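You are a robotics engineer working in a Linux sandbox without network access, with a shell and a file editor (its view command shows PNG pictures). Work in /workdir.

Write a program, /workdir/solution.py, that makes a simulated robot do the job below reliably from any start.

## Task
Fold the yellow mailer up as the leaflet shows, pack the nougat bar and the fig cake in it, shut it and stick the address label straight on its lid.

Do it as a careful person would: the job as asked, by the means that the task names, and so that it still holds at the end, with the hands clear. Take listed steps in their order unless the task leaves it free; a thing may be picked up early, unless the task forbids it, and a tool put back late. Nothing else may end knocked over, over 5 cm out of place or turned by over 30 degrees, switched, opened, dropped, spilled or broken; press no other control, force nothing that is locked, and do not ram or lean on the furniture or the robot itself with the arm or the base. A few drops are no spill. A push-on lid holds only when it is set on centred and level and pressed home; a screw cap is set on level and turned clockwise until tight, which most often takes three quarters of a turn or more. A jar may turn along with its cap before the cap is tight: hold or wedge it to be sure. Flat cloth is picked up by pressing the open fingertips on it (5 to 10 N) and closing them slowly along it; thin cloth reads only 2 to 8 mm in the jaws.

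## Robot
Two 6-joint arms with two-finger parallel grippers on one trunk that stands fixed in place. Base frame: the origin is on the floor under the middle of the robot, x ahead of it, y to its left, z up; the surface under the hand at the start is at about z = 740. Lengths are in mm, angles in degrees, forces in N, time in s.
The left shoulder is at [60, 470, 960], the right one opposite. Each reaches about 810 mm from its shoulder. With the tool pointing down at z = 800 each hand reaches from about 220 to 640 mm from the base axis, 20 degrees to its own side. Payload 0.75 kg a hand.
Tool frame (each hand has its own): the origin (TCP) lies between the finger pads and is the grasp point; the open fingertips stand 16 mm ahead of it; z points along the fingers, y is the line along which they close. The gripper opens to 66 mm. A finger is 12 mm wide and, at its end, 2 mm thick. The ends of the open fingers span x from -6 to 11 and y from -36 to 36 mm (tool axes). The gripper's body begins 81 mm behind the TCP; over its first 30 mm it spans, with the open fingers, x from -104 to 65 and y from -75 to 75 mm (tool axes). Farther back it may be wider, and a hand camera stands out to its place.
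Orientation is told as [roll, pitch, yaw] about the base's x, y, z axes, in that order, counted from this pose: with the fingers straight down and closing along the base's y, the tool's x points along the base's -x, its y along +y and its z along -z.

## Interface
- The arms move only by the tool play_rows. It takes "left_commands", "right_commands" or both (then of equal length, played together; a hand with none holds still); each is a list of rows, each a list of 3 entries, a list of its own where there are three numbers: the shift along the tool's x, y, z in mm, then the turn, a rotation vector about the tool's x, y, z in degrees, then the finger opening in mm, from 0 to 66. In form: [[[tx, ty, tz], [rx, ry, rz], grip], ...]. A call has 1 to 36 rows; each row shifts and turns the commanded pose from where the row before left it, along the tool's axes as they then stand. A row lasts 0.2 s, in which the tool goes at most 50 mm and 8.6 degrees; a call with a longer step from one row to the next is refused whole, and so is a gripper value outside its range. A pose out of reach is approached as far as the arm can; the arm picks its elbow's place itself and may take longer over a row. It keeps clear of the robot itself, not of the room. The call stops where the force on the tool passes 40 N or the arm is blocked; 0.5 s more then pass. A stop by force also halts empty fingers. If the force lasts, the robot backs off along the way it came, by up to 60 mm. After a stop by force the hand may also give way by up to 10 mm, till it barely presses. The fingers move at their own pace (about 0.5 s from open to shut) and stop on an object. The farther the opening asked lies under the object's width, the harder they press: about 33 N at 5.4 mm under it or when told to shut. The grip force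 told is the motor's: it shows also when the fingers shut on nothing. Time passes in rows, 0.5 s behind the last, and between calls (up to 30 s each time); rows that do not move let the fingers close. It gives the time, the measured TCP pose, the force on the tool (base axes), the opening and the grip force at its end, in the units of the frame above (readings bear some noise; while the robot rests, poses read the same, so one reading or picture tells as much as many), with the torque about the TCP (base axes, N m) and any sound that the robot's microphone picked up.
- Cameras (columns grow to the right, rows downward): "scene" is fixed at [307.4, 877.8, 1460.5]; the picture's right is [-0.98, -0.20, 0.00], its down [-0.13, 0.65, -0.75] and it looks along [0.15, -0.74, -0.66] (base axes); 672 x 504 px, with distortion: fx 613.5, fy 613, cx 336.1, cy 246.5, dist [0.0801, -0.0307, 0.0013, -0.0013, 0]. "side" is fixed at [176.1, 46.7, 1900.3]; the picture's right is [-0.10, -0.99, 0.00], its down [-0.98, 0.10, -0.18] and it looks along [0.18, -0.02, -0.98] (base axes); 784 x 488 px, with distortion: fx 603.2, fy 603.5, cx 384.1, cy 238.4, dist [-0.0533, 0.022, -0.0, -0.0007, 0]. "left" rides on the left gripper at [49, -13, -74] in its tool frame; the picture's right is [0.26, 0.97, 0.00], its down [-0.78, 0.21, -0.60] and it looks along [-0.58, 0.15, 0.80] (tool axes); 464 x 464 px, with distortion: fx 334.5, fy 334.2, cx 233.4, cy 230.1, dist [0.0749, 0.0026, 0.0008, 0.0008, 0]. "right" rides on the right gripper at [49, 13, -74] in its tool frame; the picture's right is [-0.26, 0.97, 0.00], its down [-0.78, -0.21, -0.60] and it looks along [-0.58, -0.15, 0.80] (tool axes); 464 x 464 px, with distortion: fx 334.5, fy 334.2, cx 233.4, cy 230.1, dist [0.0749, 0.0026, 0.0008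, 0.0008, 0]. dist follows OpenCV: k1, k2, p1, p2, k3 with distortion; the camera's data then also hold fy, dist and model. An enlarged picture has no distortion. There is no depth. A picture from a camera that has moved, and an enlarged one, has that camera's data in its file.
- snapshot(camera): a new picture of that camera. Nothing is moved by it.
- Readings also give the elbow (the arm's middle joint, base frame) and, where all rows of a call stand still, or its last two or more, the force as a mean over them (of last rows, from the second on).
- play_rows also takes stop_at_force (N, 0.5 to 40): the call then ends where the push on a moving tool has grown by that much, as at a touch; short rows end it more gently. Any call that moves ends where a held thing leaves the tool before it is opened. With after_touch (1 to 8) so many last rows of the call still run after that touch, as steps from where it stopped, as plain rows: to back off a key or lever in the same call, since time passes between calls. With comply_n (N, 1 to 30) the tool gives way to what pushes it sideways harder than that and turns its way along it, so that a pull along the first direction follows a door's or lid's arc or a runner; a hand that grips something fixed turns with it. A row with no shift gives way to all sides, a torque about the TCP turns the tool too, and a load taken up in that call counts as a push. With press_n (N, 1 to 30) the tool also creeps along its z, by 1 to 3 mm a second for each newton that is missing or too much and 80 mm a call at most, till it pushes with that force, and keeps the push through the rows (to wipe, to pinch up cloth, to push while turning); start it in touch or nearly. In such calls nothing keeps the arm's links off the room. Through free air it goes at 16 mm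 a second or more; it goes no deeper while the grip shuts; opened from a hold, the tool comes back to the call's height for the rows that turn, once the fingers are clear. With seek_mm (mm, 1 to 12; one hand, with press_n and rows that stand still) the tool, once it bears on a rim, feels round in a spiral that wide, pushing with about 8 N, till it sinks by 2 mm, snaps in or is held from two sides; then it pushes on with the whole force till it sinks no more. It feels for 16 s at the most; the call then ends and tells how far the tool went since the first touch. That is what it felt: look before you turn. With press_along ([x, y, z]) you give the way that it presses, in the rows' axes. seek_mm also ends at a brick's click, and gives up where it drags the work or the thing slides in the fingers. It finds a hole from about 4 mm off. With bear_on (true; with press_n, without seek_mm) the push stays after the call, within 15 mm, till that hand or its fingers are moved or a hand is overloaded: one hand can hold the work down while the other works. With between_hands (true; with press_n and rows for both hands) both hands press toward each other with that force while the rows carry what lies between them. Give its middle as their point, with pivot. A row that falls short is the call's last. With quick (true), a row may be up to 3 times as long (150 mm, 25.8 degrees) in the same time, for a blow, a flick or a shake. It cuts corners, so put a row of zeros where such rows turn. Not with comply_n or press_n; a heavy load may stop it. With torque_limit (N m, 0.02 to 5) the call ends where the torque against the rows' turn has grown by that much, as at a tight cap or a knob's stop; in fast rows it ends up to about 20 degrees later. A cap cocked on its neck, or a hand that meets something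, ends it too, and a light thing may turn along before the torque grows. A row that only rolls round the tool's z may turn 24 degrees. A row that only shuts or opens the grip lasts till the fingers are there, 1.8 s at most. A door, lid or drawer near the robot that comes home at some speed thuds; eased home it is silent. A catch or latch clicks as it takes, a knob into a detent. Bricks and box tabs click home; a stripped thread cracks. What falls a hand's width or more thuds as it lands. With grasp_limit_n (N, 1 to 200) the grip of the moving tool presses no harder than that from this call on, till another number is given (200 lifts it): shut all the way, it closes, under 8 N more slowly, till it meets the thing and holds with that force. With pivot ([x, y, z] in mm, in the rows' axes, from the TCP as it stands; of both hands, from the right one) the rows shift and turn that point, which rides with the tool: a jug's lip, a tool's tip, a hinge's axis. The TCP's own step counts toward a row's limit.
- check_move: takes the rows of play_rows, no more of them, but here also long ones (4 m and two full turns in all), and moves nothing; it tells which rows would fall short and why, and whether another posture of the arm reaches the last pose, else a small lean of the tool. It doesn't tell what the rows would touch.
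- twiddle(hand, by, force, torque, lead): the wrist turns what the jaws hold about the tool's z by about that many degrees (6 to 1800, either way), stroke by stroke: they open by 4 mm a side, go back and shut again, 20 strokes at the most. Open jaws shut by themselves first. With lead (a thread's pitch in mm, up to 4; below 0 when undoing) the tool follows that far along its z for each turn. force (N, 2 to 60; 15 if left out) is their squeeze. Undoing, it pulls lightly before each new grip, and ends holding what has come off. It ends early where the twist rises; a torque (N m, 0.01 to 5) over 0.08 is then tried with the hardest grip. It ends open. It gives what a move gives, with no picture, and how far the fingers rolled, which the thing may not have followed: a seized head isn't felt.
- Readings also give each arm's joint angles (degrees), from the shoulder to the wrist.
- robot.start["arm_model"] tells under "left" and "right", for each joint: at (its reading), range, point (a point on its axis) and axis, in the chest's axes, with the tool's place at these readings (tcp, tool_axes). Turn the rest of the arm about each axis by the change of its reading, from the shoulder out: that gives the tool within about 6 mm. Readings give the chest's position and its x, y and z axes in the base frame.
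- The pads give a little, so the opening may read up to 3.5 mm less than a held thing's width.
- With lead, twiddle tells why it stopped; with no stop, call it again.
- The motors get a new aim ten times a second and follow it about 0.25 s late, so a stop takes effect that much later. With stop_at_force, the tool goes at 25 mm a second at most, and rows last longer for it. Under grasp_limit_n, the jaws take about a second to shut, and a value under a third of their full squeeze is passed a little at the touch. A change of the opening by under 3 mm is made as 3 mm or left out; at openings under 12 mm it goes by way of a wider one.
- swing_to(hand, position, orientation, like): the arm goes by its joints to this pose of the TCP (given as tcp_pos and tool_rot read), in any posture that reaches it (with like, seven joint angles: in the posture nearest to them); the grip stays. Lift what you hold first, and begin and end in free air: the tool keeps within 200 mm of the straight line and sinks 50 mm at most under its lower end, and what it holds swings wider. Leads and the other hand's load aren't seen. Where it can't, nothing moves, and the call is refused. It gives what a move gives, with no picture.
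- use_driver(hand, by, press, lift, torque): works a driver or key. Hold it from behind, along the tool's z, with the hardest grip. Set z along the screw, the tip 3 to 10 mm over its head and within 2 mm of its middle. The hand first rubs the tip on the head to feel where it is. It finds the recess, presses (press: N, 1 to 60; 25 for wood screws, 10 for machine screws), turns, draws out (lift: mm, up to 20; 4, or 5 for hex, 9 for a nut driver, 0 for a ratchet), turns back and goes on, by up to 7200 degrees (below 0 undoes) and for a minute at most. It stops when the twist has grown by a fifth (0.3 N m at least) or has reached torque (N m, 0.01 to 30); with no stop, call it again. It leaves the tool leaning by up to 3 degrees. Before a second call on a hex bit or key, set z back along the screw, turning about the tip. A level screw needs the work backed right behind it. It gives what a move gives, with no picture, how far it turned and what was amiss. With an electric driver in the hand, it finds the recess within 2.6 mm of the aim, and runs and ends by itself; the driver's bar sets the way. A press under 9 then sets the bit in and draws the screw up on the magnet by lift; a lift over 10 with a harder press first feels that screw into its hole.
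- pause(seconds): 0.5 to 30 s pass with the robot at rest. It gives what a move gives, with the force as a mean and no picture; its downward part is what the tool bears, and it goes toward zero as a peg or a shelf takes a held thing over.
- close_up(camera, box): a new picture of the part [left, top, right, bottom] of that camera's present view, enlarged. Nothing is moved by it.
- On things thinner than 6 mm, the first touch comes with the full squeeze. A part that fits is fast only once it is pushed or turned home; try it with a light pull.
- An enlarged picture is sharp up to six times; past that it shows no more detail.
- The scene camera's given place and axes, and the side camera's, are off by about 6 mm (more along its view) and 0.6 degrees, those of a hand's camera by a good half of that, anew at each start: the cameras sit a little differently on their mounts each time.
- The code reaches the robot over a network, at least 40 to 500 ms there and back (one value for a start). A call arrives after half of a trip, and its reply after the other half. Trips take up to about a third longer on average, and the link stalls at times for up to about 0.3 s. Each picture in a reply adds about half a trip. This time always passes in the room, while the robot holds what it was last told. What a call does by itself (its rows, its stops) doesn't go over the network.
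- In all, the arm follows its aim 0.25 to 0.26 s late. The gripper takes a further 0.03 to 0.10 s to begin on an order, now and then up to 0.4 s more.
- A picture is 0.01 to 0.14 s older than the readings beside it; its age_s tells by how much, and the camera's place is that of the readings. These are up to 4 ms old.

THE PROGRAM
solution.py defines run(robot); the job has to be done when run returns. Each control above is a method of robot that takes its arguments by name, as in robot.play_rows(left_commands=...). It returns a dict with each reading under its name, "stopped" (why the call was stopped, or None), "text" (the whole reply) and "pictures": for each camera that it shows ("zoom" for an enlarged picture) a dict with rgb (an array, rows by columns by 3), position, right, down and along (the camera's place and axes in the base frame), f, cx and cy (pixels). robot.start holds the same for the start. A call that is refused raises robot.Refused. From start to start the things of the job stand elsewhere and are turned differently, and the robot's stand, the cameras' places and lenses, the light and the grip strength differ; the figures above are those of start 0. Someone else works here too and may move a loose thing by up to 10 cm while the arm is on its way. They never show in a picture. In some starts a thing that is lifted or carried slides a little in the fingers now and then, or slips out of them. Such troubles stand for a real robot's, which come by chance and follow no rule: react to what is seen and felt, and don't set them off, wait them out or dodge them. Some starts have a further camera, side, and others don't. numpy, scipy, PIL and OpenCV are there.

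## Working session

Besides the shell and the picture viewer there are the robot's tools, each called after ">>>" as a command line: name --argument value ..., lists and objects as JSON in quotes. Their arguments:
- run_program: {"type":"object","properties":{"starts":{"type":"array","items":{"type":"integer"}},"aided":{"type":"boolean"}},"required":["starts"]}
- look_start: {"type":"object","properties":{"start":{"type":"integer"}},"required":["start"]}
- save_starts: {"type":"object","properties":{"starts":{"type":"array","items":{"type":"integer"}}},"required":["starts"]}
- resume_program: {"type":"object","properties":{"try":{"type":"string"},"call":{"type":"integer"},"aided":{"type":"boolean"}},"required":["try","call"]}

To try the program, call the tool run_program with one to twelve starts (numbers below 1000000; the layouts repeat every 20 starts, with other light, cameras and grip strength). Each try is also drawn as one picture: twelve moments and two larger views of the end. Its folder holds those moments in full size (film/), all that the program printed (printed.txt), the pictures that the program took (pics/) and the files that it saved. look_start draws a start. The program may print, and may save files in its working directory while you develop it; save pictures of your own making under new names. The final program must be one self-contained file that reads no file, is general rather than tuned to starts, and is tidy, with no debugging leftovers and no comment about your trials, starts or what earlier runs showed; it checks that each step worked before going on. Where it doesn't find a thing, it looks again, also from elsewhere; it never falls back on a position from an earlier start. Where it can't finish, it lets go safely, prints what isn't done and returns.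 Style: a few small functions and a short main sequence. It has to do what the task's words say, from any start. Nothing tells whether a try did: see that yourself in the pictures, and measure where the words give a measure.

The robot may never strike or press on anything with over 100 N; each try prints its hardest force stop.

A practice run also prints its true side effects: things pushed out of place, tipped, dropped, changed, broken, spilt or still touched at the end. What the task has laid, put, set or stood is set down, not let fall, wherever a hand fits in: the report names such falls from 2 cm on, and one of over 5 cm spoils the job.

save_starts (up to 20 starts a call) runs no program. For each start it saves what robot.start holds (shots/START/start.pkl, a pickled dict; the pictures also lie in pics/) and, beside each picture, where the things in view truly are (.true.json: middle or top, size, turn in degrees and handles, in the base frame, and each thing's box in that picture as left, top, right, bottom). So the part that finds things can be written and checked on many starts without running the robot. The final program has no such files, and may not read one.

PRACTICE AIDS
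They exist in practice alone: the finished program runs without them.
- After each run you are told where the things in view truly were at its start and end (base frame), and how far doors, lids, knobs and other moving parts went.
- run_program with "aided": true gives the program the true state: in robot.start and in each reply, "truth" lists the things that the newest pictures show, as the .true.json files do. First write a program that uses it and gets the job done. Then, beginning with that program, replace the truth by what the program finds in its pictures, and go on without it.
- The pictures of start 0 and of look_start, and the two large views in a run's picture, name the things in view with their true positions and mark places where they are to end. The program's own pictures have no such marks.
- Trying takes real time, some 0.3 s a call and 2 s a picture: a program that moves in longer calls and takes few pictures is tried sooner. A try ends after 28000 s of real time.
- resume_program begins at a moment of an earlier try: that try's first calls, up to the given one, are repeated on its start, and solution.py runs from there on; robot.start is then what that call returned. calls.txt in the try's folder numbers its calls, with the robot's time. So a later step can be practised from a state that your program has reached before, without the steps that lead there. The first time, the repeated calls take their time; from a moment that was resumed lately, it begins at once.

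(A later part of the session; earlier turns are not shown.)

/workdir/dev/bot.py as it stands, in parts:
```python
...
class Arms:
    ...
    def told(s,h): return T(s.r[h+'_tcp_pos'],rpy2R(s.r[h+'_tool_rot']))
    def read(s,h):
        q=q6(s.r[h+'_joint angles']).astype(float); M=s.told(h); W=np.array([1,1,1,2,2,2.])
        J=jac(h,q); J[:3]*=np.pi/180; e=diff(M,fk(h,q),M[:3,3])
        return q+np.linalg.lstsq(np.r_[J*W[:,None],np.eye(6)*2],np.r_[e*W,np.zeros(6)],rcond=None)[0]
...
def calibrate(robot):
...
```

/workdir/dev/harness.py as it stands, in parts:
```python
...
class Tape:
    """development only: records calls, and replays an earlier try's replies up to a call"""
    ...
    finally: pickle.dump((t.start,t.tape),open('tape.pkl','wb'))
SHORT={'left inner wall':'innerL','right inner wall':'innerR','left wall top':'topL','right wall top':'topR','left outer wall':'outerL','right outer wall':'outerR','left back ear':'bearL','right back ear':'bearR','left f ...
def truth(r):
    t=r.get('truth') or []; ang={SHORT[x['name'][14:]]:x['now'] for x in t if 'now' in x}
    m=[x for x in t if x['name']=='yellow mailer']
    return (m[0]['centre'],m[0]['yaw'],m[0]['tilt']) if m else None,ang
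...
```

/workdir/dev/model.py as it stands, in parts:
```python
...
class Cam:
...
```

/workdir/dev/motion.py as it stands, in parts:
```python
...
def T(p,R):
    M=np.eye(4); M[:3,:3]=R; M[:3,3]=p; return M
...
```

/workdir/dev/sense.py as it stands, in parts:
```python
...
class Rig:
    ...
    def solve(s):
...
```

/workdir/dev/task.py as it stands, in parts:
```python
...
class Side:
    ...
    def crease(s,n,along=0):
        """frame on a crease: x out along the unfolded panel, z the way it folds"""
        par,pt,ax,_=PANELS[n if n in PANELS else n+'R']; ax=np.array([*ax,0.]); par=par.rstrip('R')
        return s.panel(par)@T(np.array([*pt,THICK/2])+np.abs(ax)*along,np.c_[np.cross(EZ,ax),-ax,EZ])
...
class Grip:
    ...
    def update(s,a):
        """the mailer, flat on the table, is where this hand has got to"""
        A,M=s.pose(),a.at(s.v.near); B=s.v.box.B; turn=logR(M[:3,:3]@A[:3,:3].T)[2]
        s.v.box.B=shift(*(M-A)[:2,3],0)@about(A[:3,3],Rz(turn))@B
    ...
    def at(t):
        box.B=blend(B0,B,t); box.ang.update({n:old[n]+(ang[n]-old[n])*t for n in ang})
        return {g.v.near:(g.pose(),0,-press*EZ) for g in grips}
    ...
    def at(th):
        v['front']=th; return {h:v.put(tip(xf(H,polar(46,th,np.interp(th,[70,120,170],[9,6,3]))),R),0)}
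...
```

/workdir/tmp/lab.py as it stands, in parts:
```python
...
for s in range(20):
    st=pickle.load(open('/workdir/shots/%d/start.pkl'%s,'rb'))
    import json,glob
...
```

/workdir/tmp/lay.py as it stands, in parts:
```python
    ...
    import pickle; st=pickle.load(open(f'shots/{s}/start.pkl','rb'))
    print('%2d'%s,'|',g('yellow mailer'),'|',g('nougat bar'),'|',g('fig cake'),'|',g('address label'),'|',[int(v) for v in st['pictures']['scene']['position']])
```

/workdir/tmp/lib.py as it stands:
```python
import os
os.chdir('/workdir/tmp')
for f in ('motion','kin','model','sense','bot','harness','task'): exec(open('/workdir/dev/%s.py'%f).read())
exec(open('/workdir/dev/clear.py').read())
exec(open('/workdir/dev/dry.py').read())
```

View /workdir/tmp/a.png

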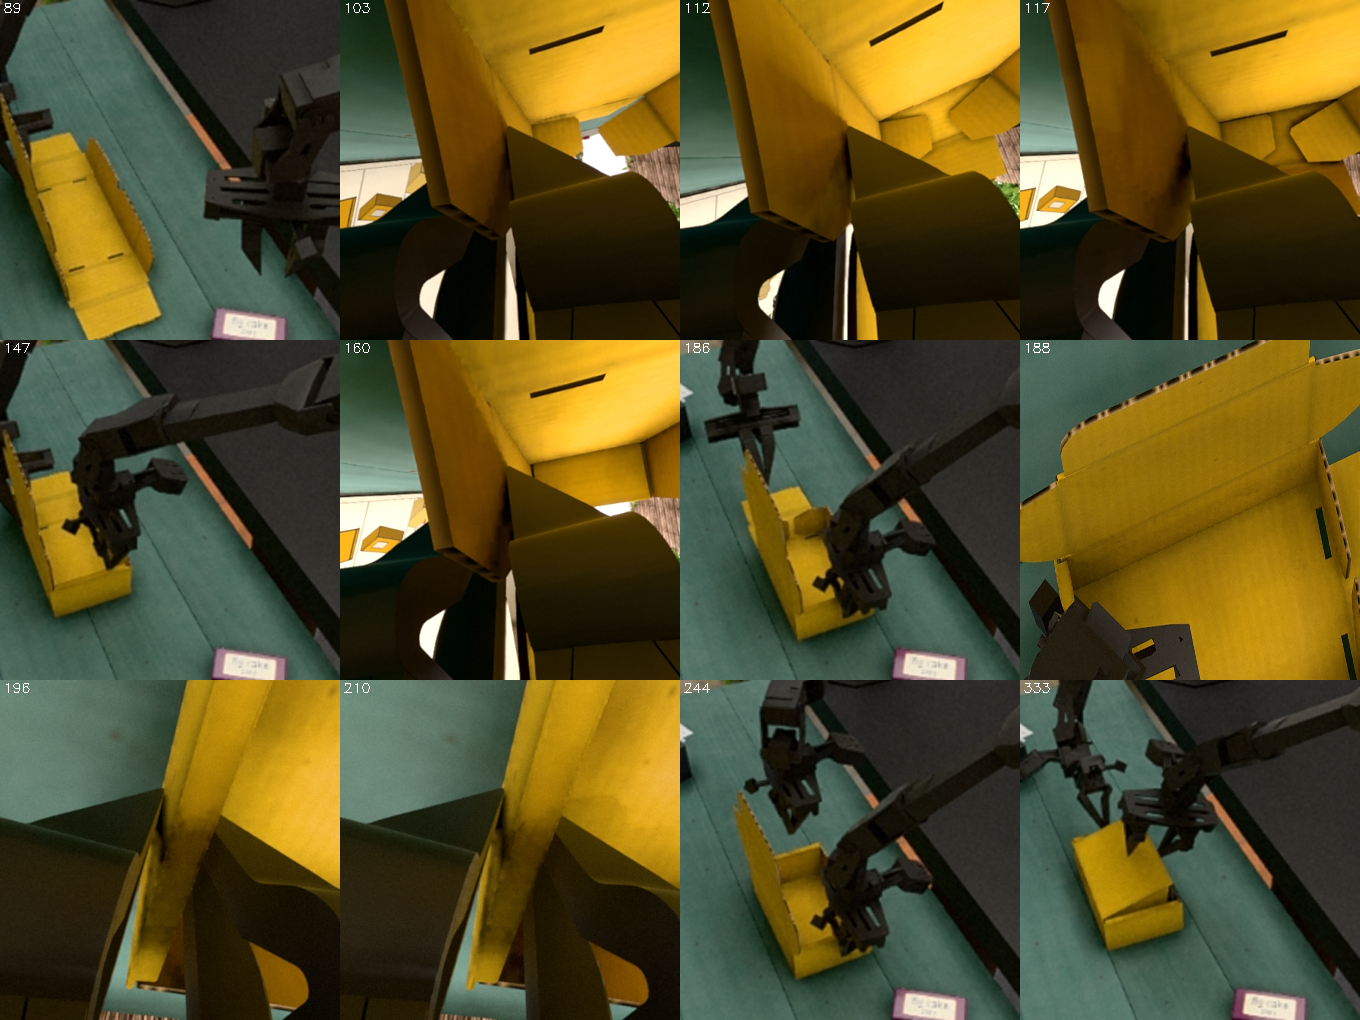

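```bash
cd /workdir
mkdir -p src && cat > src/a_geometry.py <<'E'
"""Folds the yellow mailer, packs the nougat bar and the fig cake, shuts it and sticks the label on.

Lengths are in mm, angles in degrees, forces in N. Poses are 4 x 4 matrices in the base frame.
The mailer's frame lies under the middle of its base: x along its length, y toward the lid, z up.
"""
import cv2
import numpy as np
from scipy.optimize import least_squares
from scipy.spatial.transform import Rotation
TABLE=740.
HANDS=('left','right')
SIDE={'left':1,'right':-1}
EX,EY,EZ=np.eye(3)
class Trouble(Exception):
    """A step did not work."""
def unit(v): return np.asarray(v,float)/(np.linalg.norm(v,axis=-1,keepdims=True)+1e-12)
def rot(vector): return Rotation.from_rotvec(np.array(vector,float),degrees=True).as_matrix()
def rotvec(R): return Rotation.from_matrix(R).as_rotvec(degrees=True)
def cos_sin(angle): return np.cos(np.radians(angle)),np.sin(np.radians(angle))
def Rx(angle):
    c,s=cos_sin(angle); return np.array([[1,0,0],[0,c,-s],[0,s,c]])
def Ry(angle):
    c,s=cos_sin(angle); return np.array([[c,0,s],[0,1,0],[-s,0,c]])
def Rz(angle):
    c,s=cos_sin(angle); return np.array([[c,-s,0],[s,c,0],[0,0,1]])
def pose(position,R):
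    M=np.eye(4); M[:3,:3]=R; M[:3,3]=position; return M
def inv(M): return pose(-M[:3,:3].T@M[:3,3],M[:3,:3].T)
def shift(*offset): return pose(offset,np.eye(3))
def about(point,R): return pose(np.array(point,float)-R@point,R)
def apply(M,points): return np.asarray(points,float)@M[:3,:3].T+M[:3,3]
def on_table(x,y,yaw): return pose([x,y,TABLE],Rz(yaw))
def yaw_of(M): return np.degrees(np.arctan2(M[1,0],M[0,0]))
def wrap(angle,period=360): return (angle+period/2)%period-period/2
def axes(z,y=None,x=None):
    """Orientation with this z axis, and its y or x axis as near to the given one as can be."""
    z=unit(z); x=unit(np.cross(np.cross(z,x) if y is None else y,z))
    return np.array([x,np.cross(z,x),z]).T
def nudge(M,change,centre=None):
    """Shifts a pose by the first three numbers and turns it about a centre by the last three."""
    return shift(*change[:3])@about(M[:3,3] if centre is None else centre,rot(change[3:6]))@M
def change_between(A,B,centre):
    E=A@inv(B); return np.r_[apply(E,centre)-centre,rotvec(E[:3,:3])]
def blend(A,B,t): return pose(A[:3,3]+(B[:3,3]-A[:3,3])*t,A[:3,:3]@rot(rotvec(A[:3,:3].T@B[:3,:3])*t))
def apart(A,B):
    """Distance and angle between two poses."""
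    return np.array([np.linalg.norm(A[:3,3]-B[:3,3]),np.linalg.norm(rotvec(A[:3,:3].T@B[:3,:3]))])
def between(keys,steps):
    """Points along the polygon through the keys, no farther apart than the steps."""
    keys=np.array(keys,float); points=[]
    for a,b in zip(keys,keys[1:]):
        n=max(1,int(np.max(np.abs(b-a)/steps)+.99)); points+=[a+(b-a)*j/n for j in range(1,n+1)]
    return points
def corners(xs,ys,zs): return np.array([[x,y,z] for x in xs for y in ys for z in zs],float)
JOINT_LOW=np.array([-175,-104,2,-175,-105,-175.])
JOINT_HIGH=np.array([175,70,178,175,126,175.])
UPPER_ARM=np.array([60,0,300.])
FOREARM,WRIST=300.,199.7
TIP=np.array([2.5,0,14.5])
def shoulder(hand): return np.array([60,SIDE[hand]*470,960.])
def links(hand,q):
    """The tool's pose, and a point on each joint's axis with that axis."""
    side=SIDE[hand]; waist=Rz(-side*q[0]); upper=waist@Ry(q[1]); fore=upper@Ry(q[2]); rolled=fore@Rz(-side*q[3])
    tool=rolled@Ry(q[4])@Rz(-side*q[5]); base=shoulder(hand); elbow=base+upper@UPPER_ARM; wrist=elbow+fore[:,2]*FOREARM
    directions=[-side*EZ,waist[:,1],waist[:,1],-side*fore[:,2],rolled[:,1],-side*tool[:,2]]
    return pose(wrist+tool[:,2]*WRIST,tool),np.array([base,base,elbow,wrist,wrist,wrist]),np.array(directions)
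def forward(hand,q): return links(hand,q)[0]
def jacobian(hand,q):
    tool,points,directions=links(hand,q); return np.r_[np.cross(directions,tool[:3,3]-points).T,directions.T]
def inverse(hand,M,near=None):
    """Joint angles for a tool pose, with the wrist as near to the given angles as can be; None out of reach."""
    side=SIDE[hand]; w=M[:3,3]-M[:3,2]*WRIST-shoulder(hand); upper=np.linalg.norm(UPPER_ARM)
    cosine=(w@w-upper**2-FOREARM**2)/(2*upper*FOREARM)
    if abs(cosine)>1: return None
    bend=np.arccos(cosine); offset=np.arctan2(UPPER_ARM[0],UPPER_ARM[2])
    rise=np.arctan2(np.hypot(w[0],w[1]),w[2])-np.arctan2(FOREARM*np.sin(bend),upper+FOREARM*cosine)
    arm=np.degrees([-side*np.arctan2(w[1],w[0]),rise-offset,bend+offset]); G=(Rz(-side*arm[0])@Ry(arm[1]+arm[2])).T@M[:3,:3]
    wrist=np.degrees([-side*np.arctan2(G[1,2],G[0,2]),np.arccos(np.clip(G[2,2],-1,1)),-side*np.arctan2(G[2,1],-G[2,0])])
    if near is not None:
        options=[near[3:]+wrap(v-near[3:]) for v in (wrist,wrist*[1,-1,1]+[180,0,180])]
        wrist=min(options,key=lambda v:np.abs(v-near[3:]).sum())
    return np.r_[arm,wrist]
def within_limits(q,margin=0): return q is not None and (q>JOINT_LOW+margin).all() and (q<JOINT_HIGH-margin).all()
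def hand_shape(hand,width):
    """Convex pieces of a gripper in its tool frame, the two fingers first."""
    sections=((15,(-3,8),2),(-38,(-24,21),24),(-55,(-28,29),26))
    finger=np.concatenate([corners(xs,(width/2,width/2+thick),[z]) for z,xs,thick in sections])
    bracket=np.array([(x,y,z) for x,z in ((-40,-117),(-105,-97),(-115,-120),(-72,-139),(-40,-135)) for y in (-22,22)])
    return [finger,finger*[1,-1,1],corners((-21,21),(-width/2-28,width/2+28),(-55,-78)),corners((-28,22),(-76,76),(-77,-100)),
        corners((22,64),(-23,23),(-73,-95)),corners((-40,30),(-30,30),(-87,-230)),bracket]
def tip(point,R,beside=0):
    """Tool pose with the middle between the fingertips, or a point beside it, at the given point."""
    return pose(np.array(point,float)-R@(TIP+[0,beside,0]),R)
def finger(point,R,width,toward):
    """Tool pose with the tip of the finger that lies toward a direction at the given point."""
    return tip(point,R,width/2*np.sign(R[:,1]@toward))
def lean(tilt,azimuth,roll=0):
    """Fingers pointing down and leaning by tilt toward an azimuth; at roll 0 they close in the leaning plane."""
    return Rz(azimuth)@Ry(-tilt)@axes(-EZ,y=EX)@Rz(roll)
E
cat > src/b_mailer.py <<'E'
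CARD=2.8
def mirrored(outline): return [(-x,y) for x,y in outline[::-1]]
def cutting_pattern():
    """For each panel: its parent, a point on their crease, the crease's axis and the outline in the flat blank."""
    middle={'base':(None,None,None,[(98.2,-59),(98.2,59)]),
        'front':('base',(0,-59),(-1,0),[(0,-108.5),(5,-109.8),(8.7,-113.5),(10,-118.5),(95,-118.5),(95,-59)]),
        'back':('base',(0,59),(1,0),[(95,59),(95,118)]),
        'lid':('back',(0,118),(1,0),[(87,118),(87,232.5)]),
        'tuck':('lid',(0,232.5),(1,0),[(82.3,232.5),(82.3,264.5),(80.8,272.2),(76.4,278.6),(70,283),(62.3,284.5)])}
    ear=[(95,62),(145.7,62),(149.7,66),(149.7,99.5),(124,113.7),(95,115.5)]
    ends={'outer':('base',[(98.2,-60.4),(157.2,-60.4),(157.2,60.4),(98.2,60.4)]),
        'top':('outer',[(157.2,-56.2),(164,-56.2),(164,56.2),(157.2,56.2)]),
        'inner':('top',[(164,-56.2),(220.6,-53),(220.6,53),(164,56.2)]),
        'back ear':('back',ear),'front ear':('front',[(x,-y) for x,y in ear[::-1]]),
        'wing':('lid',[(87,119.5),(95,121.5),(104,126.5),(113,134.5),(123,147),(136.5,167.5),(136.5,207),(87,225)])}
    panels={name:(*crease,half+mirrored(half)) for name,(*crease,half) in middle.items()}
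    for end in HANDS:
        for name,(parent,outline) in ends.items():
            parent=parent if parent in middle else f'{end} {parent}'; sign=-SIDE[end]
            panels[f'{end} {name}']=(parent,(sign*outline[0][0],0),(0,-sign),outline if sign>0 else mirrored(outline))
    return panels
PANELS=cutting_pattern()
NAMES=list(PANELS)
def panel_poses(angles):
    """Where each panel's part of the flat blank has got to, in the mailer's frame."""
    poses={'base':np.eye(4)}
    for name in NAMES[1:]:
        parent,point,axis,_=PANELS[name]; turn=(Rx if axis[0] else Ry)(sum(axis)*angles[name])
        poses[name]=poses[parent]@about([*point,CARD/2],turn)
    return poses
def lineage(name): return [name]+lineage(PANELS[name][0]) if name else []
HANGS_ON=np.array([[other in lineage(name) for other in NAMES[1:]] for name in NAMES])
def draw_sheet():
    sheet=np.full((1280,1280),-1,np.int16)
    for i,name in enumerate(NAMES): cv2.fillPoly(sheet,[np.round(np.array(PANELS[name][3])*2+640).astype(np.int32)],i)
    return sheet
SHEET=draw_sheet()
def panel_at(points):
    """Number of the panel at each point of the flat blank, -1 beside it."""
    cell=np.clip(points[...,:2]*2+640.5,0,1279).astype(int); return SHEET[cell[...,1],cell[...,0]]
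def outline_marks(step=5):
    """Points along all outlines: their panel, place, outward direction, and the panel beyond them (-1 at a cut edge)."""
    marks=[]
    for i,name in enumerate(NAMES):
        outline=np.c_[PANELS[name][3],np.full(len(PANELS[name][3]),CARD/2)]
        for a,b in zip(outline,np.roll(outline,-1,0)):
            n=int(np.linalg.norm(b-a)/step); marks+=[(i,a+(b-a)*(j+.5)/n,np.cross(unit(b-a),EZ)) for j in range(n)]
    panel,place,outward=map(np.array,zip(*marks)); return panel,place,outward,panel_at(place+outward*.9)
MARK_PANEL,MARK_PLACE,MARK_OUT,MARK_BEYOND=outline_marks()
FACE_PLACE=corners(np.arange(-217,220,14),np.arange(-112,285,14),[CARD/2])
FACE_PLACE=FACE_PLACE[panel_at(FACE_PLACE)>=0]
class Mailer:
    """What is believed of the mailer: its pose and the angle of each crease."""
    def __init__(self,where,angles=None):
        self.pose=where; self.angles=dict(angles or dict.fromkeys(NAMES[1:],0.))
    def frames(self): return self.pose@np.array(list(panel_poses(self.angles).values()))
    def points(self):
        """Points spread over all its panels."""
        frames=self.frames()[panel_at(FACE_PLACE)]
        return np.einsum('nij,nj->ni',frames[:,:3,:3],FACE_PLACE)+frames[:,:3,3]
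E
cat > src/c_vision.py <<'E'
class Camera:
    """A picture with its lens, the place it was taken from, and the pixels that the robot itself may cover."""
    def __init__(self,picture):
        self.rgb=picture['rgb'].astype(np.float32); self.size=np.array(self.rgb.shape[1::-1])
        self.focal=np.array([picture['f'],picture.get('fy',picture['f'])]); self.centre=np.array([picture['cx'],picture['cy']])
        self.distortion=np.array(picture.get('dist',np.zeros(5)),float); self.hidden=np.zeros(self.rgb.shape[:2],np.uint8)
        self.pose=pose(picture['position'],axes(picture['along'],x=picture['right'])); self.play=1.
    def project(self,points,where=None):
        local=apply(inv(self.pose if where is None else where),points); depth=np.maximum(local[...,2],1e-3)
        x,y=np.clip(local[...,0]/depth,-9,9),np.clip(local[...,1]/depth,-9,9); r=np.minimum(x*x+y*y,1.3)
        k1,k2,p1,p2,k3=self.distortion; gain=1+r*(k1+r*(k2+r*k3))
        return np.stack([x*gain+2*p1*x*y+p2*(r+2*x*x),y*gain+2*p2*x*y+p1*(r+2*y*y)],-1)*self.focal+self.centre
    def hide(self,piece,margin=5):
        depth=apply(inv(self.pose),piece)[:,2]; ahead=depth>10
        if ahead.sum()>2:
            hull=cv2.convexHull(self.project(piece[ahead]).astype(np.int32)); rim=int(2*margin*self.focal[0]/max(depth.max(),100))
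            cv2.fillPoly(self.hidden,[hull],1); cv2.polylines(self.hidden,[hull],True,1,rim+1)
    def sample(self,points,where=None):
        """Colour at each point, and whether the picture shows that point."""
        pixels=self.project(points,where).astype(np.float32); shape=pixels.shape[:-1]
        pixels=np.resize(pixels,(pixels.size//2000+1,1000,2)); count=int(np.prod(shape))
        colour=cv2.remap(self.rgb,pixels,None,cv2.INTER_LINEAR).reshape(-1,3)[:count]
        hidden=cv2.remap(self.hidden,pixels,None,cv2.INTER_NEAREST,borderValue=1).ravel()[:count]
        return colour.reshape(*shape,3),hidden.reshape(shape)==0
def yellowness(colour): return (colour[...,:2].min(-1)-colour[...,2])/(colour.sum(-1)+30)
def is_table(colour): return (colour[...,1]>1.15*colour[...,0]+4)&(colour[...,2]>.95*colour[...,0])
def card_ahead(frames,eye,targets,skip=-1):
    """How far the rays from the eye go till they meet card, as a share of the way to their targets."""
    nearest=np.full(len(targets),np.inf)
    for i,frame in enumerate(frames):
        start=apply(inv(frame),eye); way=(targets-eye)@frame[:3,:3]
        for face in (.3,CARD-.3):
            t=(face-start[2])/(way[:,2]+1e-9); met=(panel_at(start+way*t[:,None])==i)&(t>0)&(skip!=i)
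            nearest=np.where(met,np.minimum(nearest,t),nearest)
    return nearest
def visible_edges(frames,eye):
    """Marks on the outline of the faces turned to the eye: panel, place, direction along and across the edge, and kind.

    The kind is 0 before the background, 1 where the cut edge shows beyond the mark, 2 before more card.
    """
    R=frames[MARK_PANEL,:3,:3]; place=np.einsum('nij,nj->ni',R,MARK_PLACE)+frames[MARK_PANEL,:3,3]
    out=np.einsum('nij,nj->ni',R,MARK_OUT); normal=R[:,:,2]; along=np.cross(normal,out); sight=unit(eye-place)
    across=unit(np.cross(along,sight)); across*=np.sign((across*out).sum(1))[:,None]; cut=MARK_BEYOND<0
    place=place+CARD/2*np.where(cut[:,None],normal*np.sign((normal*sight).sum(1))[:,None],across)
    distance=np.linalg.norm(place-eye,axis=1); free=card_ahead(frames,eye,place,MARK_PANEL)>1-3/distance
    backed=np.isfinite(card_ahead(frames,eye,place+4*across)); faced=np.isfinite(card_ahead(frames,eye,place-2.5*across))
    kind=np.where(backed,np.where((out*sight).sum(1)>.35,1,2),0); keep=free&faced&(cut|~backed)
    return MARK_PANEL[keep],place[keep],along[keep],across[keep],kind[keep]
def edge_offsets(camera,where,place,along,across,kind,reach):
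    """How far across each edge the picture shows it, how sure that is, and whether the place is in view at all."""
    offset=np.linspace(-1,1,31)*reach[:,None]; half=np.maximum(.9*np.linalg.norm(place-where[:3,3],axis=1)/camera.focal[0],np.maximum(reach/12,.6))
    def beside(side):
        points=place[:,None]+across[:,None]*(offset+side*half[:,None])[...,None]
        colour,shown=camera.sample(points[:,:,None]+along[:,None,None]*np.array([-1.7,0,1.7])[:,None],where)
        return colour.mean(2),shown.all(2)
    (inside,shown),(outside,_),(deep,_),(far,clear)=beside(-1),beside(1),beside(-2),beside(2)
    level=lambda colour:colour[...,:2].mean(-1)-colour[...,2]
    drop=(level(inside)-level(outside))/(np.maximum(level(deep),level(far)).clip(0)+12)
    paler=np.clip((yellowness(deep)-yellowness(far))/.2,0,1); kind=kind[:,None]
    strength=np.select([kind==0,kind==1],[drop.clip(0)*paler,drop.clip(0)*(.5+.5*paler)],np.abs(drop)*.8)
    strength=(strength*(yellowness(deep)>.2)*shown*clear)**2
    weight=strength*np.exp(-2*(offset/reach[:,None])**2); best=weight.argmax(1)[:,None]
    near=np.abs(offset-np.take_along_axis(offset,best,1))<=1.5*half[:,None]
    found=(offset*strength*near).sum(1)/((strength*near).sum(1)+1e-9); peak=np.take_along_axis(strength,best,1)[:,0]
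    return found,peak/(peak+.04)*(weight*near).sum(1)/(weight.sum(1)+1e-9),shown[:,15]&clear[:,15]
def edge_slopes(frames,panel,place,across):
    """How far each mark moves across its edge with the mailer's shift, its turn and each crease's angle."""
    arms=[np.cross(place-frames[0,:3,3],across)]
    for i,name in enumerate(NAMES[1:],1):
        _,point,axis,_=PANELS[name]; lever=np.cross(place-apply(frames[i],[*point,CARD/2]),across)
        arms.append((lever@frames[i,:3,:2]@axis*HANGS_ON[panel,i-1])[:,None])
    return np.c_[across,np.radians(np.hstack(arms))]
class Fit:
    """The mailer's model fitted to its edges in some pictures; doubt is the spread of the belief it starts from."""
    def __init__(self,cameras,belief,doubt):
        self.cameras=cameras; self.belief=belief; self.own=len(doubt)
        self.doubt=np.r_[doubt,np.repeat([camera.play for camera in cameras],3)]; self.change=np.zeros(len(self.doubt))
        for share in (1,1,.6,.6,.35,.2,.1,.05,0): self.improve(share)
    def mailer(self):
        angles={name:self.belief.angles[name]+change for name,change in zip(NAMES[1:],self.change[6:])}
        return Mailer(nudge(self.belief.pose,self.change),angles)
    def measure(self,share):
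        frames=self.mailer().frames(); rows=[]
        for k,camera in enumerate(self.cameras):
            columns=slice(self.own+3*k,self.own+3*k+3); where=shift(*self.change[columns])@camera.pose
            panel,place,along,across,kind=visible_edges(frames,where[:3,3])
            slope=np.zeros((len(place),len(self.doubt))); slope[:,:self.own]=edge_slopes(frames,panel,place,across); slope[:,columns]=-across
            reach=np.minimum(2.5+2.2*share*np.linalg.norm(slope*self.doubt,axis=1),35)
            found,sure,shown=edge_offsets(camera,where,place,along,across,kind,reach)
            rows.append([column[shown] for column in (slope,found,sure,reach,panel,kind)])
        return [np.concatenate(column) for column in zip(*rows)]
    def improve(self,share):
        slope,found,sure,reach,panel,kind=self.measure(share); step=np.zeros(len(self.doubt))
        base=.25*sure*np.where(kind>0,.5 if share<.5 else .1,1)
        for narrow in (.5,.25,.18,.18):
            spread=np.maximum(reach*narrow,.7); weight=base/(1+((found-slope@step)/spread)**2)**2/np.maximum(reach/8,.7)**2
            information=slope.T*weight@slope+np.diag(self.doubt**-2.)
            step=np.linalg.solve(information,slope.T@(weight*found)-self.change/self.doubt**2)
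        self.change+=step; self.spread=np.sqrt(np.diag(np.linalg.inv(information)))
        self.matched=(sure>.4)&(np.abs(found-slope@step)<1.5); self.panel=panel; self.kind=kind
    def score(self):
        """Share of the outline in view that the pictures bear out."""
        return self.matched[self.kind==0].sum()/((self.kind==0).sum()+8)
E
cat > tmp/mkdata.py <<'E'
exec(open('/workdir/tmp/lib.py').read())
class Fake:
    Refused=Exception; start=None
t=Tape(Fake(),('056_start11',1000)); rig,a=calibrate(t)
out=[]; ang={}; P=None; last=t.start
for i,(n,k,r) in enumerate(t.old):
    p,an=truth(r); ang.update(an); P=p or P
    if 'left_joint angles' in r: last=r
    if n in('snapshot','close_up') and i>46:
        a.r=last; pic=next(iter(r['pictures'].values())); cam=k['camera']; c=Cam(pic)
        M=rig.fixed[cam] if cam in rig.fixed else rig.camera(cam,a.read(cam),np.linalg.inv(a.told(cam))@c.told)
        out.append(dict(call=i+1,cam=cam,zoom=n=='close_up',pic=pic,pose=M,P=P,ang=dict(ang),q={h:a.read(h) for h in HANDS},tool={h:a.at(h) for h in HANDS},w={h:last[h+'_width'] for h in HANDS}))
pickle.dump(out,open('/workdir/tmp/data056.pkl','wb')); print(len(out),rig.blank,list(t.old[58][2].keys()))
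E
python3 tmp/mkdata.py
cat > tmp/vt.py <<'E'
import pickle,sys,time
for f in ('a_geometry','b_mailer','c_vision'): exec(open('/workdir/src/%s.py'%f).read())
np.set_printoptions(precision=1,suppress=True,linewidth=200)
OLD={n:(n if ' ' not in n else {'back ear':'bear','front ear':'fear'}.get(n.split(' ',1)[1],n.split(' ',1)[1])+n[0].upper()) for n in NAMES[1:]}
def camera(d):
    c=Camera(d['pic']); c.pose=d['pose']
    for h in HANDS:
        S=hand_shape(h,d['w'][h])
        for p in S[:2] if h==d['cam'] else S: c.hide(apply(d['tool'][h],p))
        _,P,_=links(h,d['q'][h])
        if h!=d['cam']:
            for a,b in ((P[0],P[2]),(P[2],P[3])): c.hide(np.concatenate([p+corners(*[(-32,32)]*3) for p in (a,b)]))
    return c
def overlay(c,m,size=450):
    im=(255*(c.rgb[...,::-1]/255)**.8).astype(np.uint8).copy(); im[c.hidden>0]=im[c.hidden>0]//2+np.uint8([40,0,0])
    panel,place,along,across,kind=visible_edges(m.frames(),c.pose[:3,3]); uv=c.project(place)
    lo=np.clip(uv.min(0)-15,0,c.size-20).astype(int); hi=np.clip(uv.max(0)+15,20,c.size).astype(int); k=size/(hi-lo).max()
    im=cv2.resize(im[lo[1]:hi[1],lo[0]:hi[0]],None,fx=k,fy=k,interpolation=cv2.INTER_CUBIC)
    for p,kd in zip((uv-lo+.5)*k-.5,kind): cv2.circle(im,tuple(np.round(p).astype(int).tolist()),1,[(255,0,255),(0,0,255),(255,80,0)][kd],-1)
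    o=np.zeros((size,size,3),np.uint8); o[:im.shape[0],:im.shape[1]]=im[:size,:size]; return o
def sheet(ims,cols):
    ims=ims+[ims[0]*0]*(-len(ims)%cols); cv2.imwrite('/workdir/tmp/a.png',np.vstack([np.hstack(ims[i:i+cols]) for i in range(0,len(ims),cols)]))
if __name__=='__main__':
    D={d['call']:d for d in pickle.load(open('/workdir/tmp/data056.pkl','rb'))}; rng=np.random.default_rng(0); ims=[]
    for calls in ([89],[90],[147],[147,148],[186],[186,188],[244],[333],[343],[103,104],[160]):
        d=D[calls[0]]; true=Mailer(on_table(d['P'][0][0]+3.5,d['P'][0][1]-2.3,d['P'][1]),{n:d['ang'].get(OLD[n],0) for n in OLD})
        doubt=np.r_[8,8,.7,.5,.5,4,np.full(16,5.)]; e=rng.normal(size=22)*doubt*.8
        b=Mailer(nudge(true.pose,e),{n:true.angles[n]+x for n,x in zip(NAMES[1:],e[6:])}); cs=[camera(D[c]) for c in calls]
        t=time.time(); f=Fit(cs,b,doubt); m=f.mailer()
        print(calls,'%.1fs sc %.2f'%(time.time()-t,f.score()),e[[0,1,5]],'->',change_between(m.pose,true.pose,true.pose[:3,3])[[0,1,5]],'sd',f.spread[[0,1,5]],' '.join('%s %.0f(%.0f)'%(OLD[n],m.angles[n]-true.angles[n],s) for n,s in zip(NAMES[1:],f.spread[6:]) if s<3))
        ims.append(overlay(cs[-1],m))
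    sheet(ims[:9],3)
E
python3 tmp/vt.py
```

```text
116 [336.8  -8.4 264. ] ['stopped', 'text', 'taken', 'truth', 'pictures']
[89] 0.4s sc 0.94 [ 0.8 -0.8  1.2] -> [ 1.3  0.8 -0.1] sd [1.1 1.7 0.1] front -1(1) back -5(1) lid 0(1) outerL 1(2) bearL -3(1) fearL -2(1) wingL -1(1) outerR 1(2) fearR 0(1)
[90] 0.3s sc 0.94 [-4.3  2.2 -2.9] -> [-1.2  1.7 -0.3] sd [1.2 1.  0.2] front 0(1) back -1(1) lid -1(2) tuck 2(1) outerL 1(3) bearL -3(2) fearL -2(1) wingL 0(1) outerR 4(3) fearR 1(1)
[147] 0.3s sc 0.93 [ 1.7 -2.   4.2] -> [0.2 1.8 0.2] sd [1.4 1.5 0.6] front 1(1) back -6(1) lid -1(1) fearL -11(2) wingL -1(1) outerR -1(3)
[147, 148] 0.5s sc 0.92 [10.1  8.5  2.2] -> [ 1.4 -0.4  1.1] sd [1.1 1.4 0.4] front 0(1) back -7(1) lid -0(1) outerL -4(2) wingL -2(1) bearR 2(2)
[186] 0.3s sc 0.93 [-4.8 10.8 -2.4] -> [1.4 1.5 0.5] sd [1.  1.4 0.1] front -2(3) back -0(1) lid 1(2) tuck -2(3) outerR 6(2) bearR 1(3) wingR 1(2)
[186, 188] 0.5s sc 0.92 [-3.7  0.7 -2.4] -> [ 0.6 -0.   0.5] sd [0.8 1.  0.1] back 1(1) lid -1(1) tuck 1(1) bearL -7(1) wingL -1(2) outerR 0(2) bearR -0(1) fearR -4(2) wingR 0(1)
[244] 0.3s sc 0.95 [2.3 8.5 3.7] -> [ 2.1  2.4 -0.2] sd [1.  1.5 0.1] back -1(1) lid 0(1) tuck 3(2) bearL -7(1) wingL -0(2) outerR -2(1) wingR 1(1)
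[333] 0.2s sc 0.93 [-0.1 -9.5 -7.7] -> [-0.1  0.9 -1.1] sd [1.2 1.5 0.2] front -3(1) back -8(1) lid -1(2) tuck -3(2) outerL 5(3) bearL -12(2) outerR 0(1)
[343] 0.3s sc 0.97 [-9.4  6.6 -3.3] -> [ 0.6 -0.4  0. ] sd [1.  1.5 0.1] front -1(0) back -2(0) lid -8(1) outerL -3(2) bearL -8(1) fearL -10(1) outerR -0(1)
[103, 104] 0.5s sc 0.92 [-3.   3.8  2.3] -> [-0.   0.9 -0.2] sd [0.8 1.  0.1] front 0(1) back -1(1) lid -1(2) tuck 2(1) outerL -1(1) bearL 4(2) fearL -3(1) wingL 1(2) outerR 2(2) bearR -4(2) fearR -0(1)
[160] 0.3s sc 0.63 [ -0.5 -12.9   4.4] -> [ 5.6 -6.5  1.6] sd [2.2 5.1 1.1] front 4(2) back -1(3)
```

View /workdir/tmp/a.png

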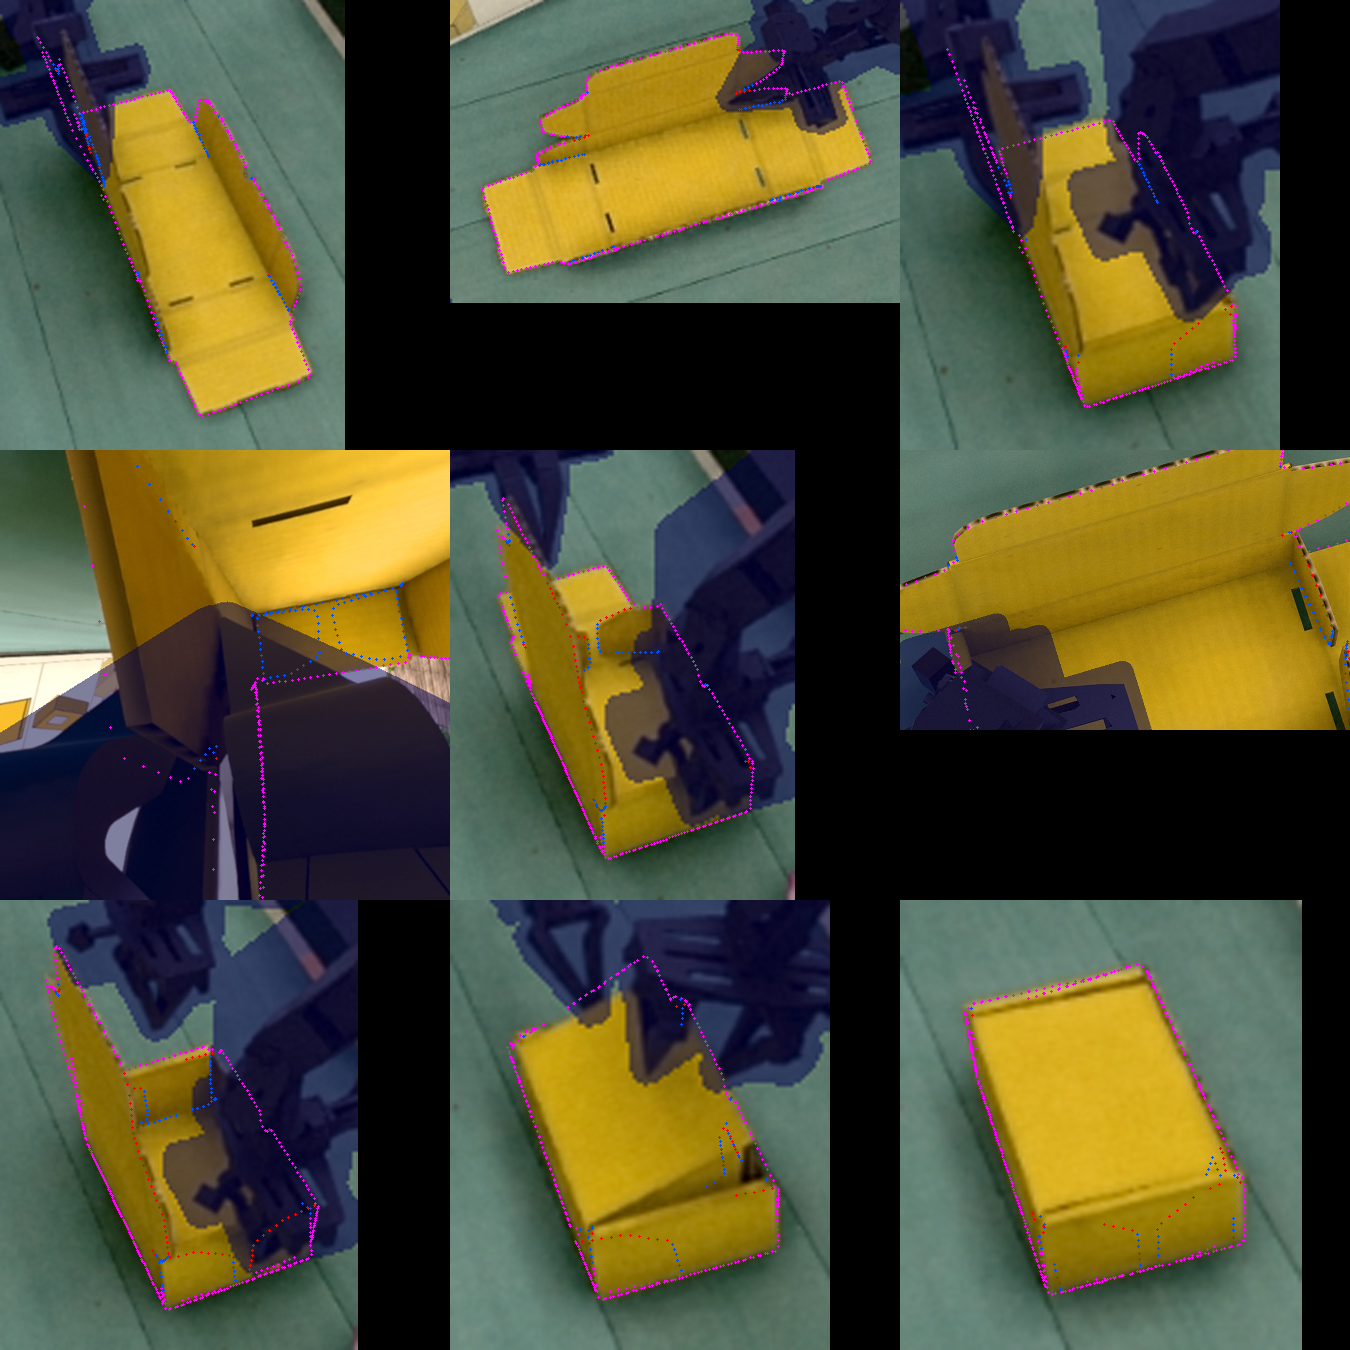

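```bash
cd /workdir && python3 - <<'P'
import pickle,cv2,numpy as np
ims=[]
for s,c in ((1,'scene'),(3,'scene'),(4,'scene'),(8,'scene'),(16,'scene'),(9,'side'),(14,'side'),(15,'scene'),(19,'left')):
    im=pickle.load(open('shots/%d/start.pkl'%s,'rb'))['pictures'][c]['rgb'][...,::-1]
    im=cv2.resize(im,(460,int(460*im.shape[0]/im.shape[1])),interpolation=cv2.INTER_AREA)[:345]; im=np.pad(im,((0,345-im.shape[0]),(0,0),(0,0))).copy(); cv2.putText(im,'%d %s'%(s,c),(3,12),0,.45,(255,255,255),1); ims.append(im)
cv2.imwrite('tmp/a.png',np.vstack([np.hstack(ims[i:i+3]) for i in range(0,9,3)]))
P
ls shots/1 shots/1/pics
```

```text
shots/1:
pics
start.pkl

shots/1/pics:
000_left.json
000_left.png
000_left.true.json
000_right.json
000_right.png
000_right.true.json
000_scene.json
000_scene.png
000_scene.true.json
000_side.json
000_side.png
000_side.true.json
```

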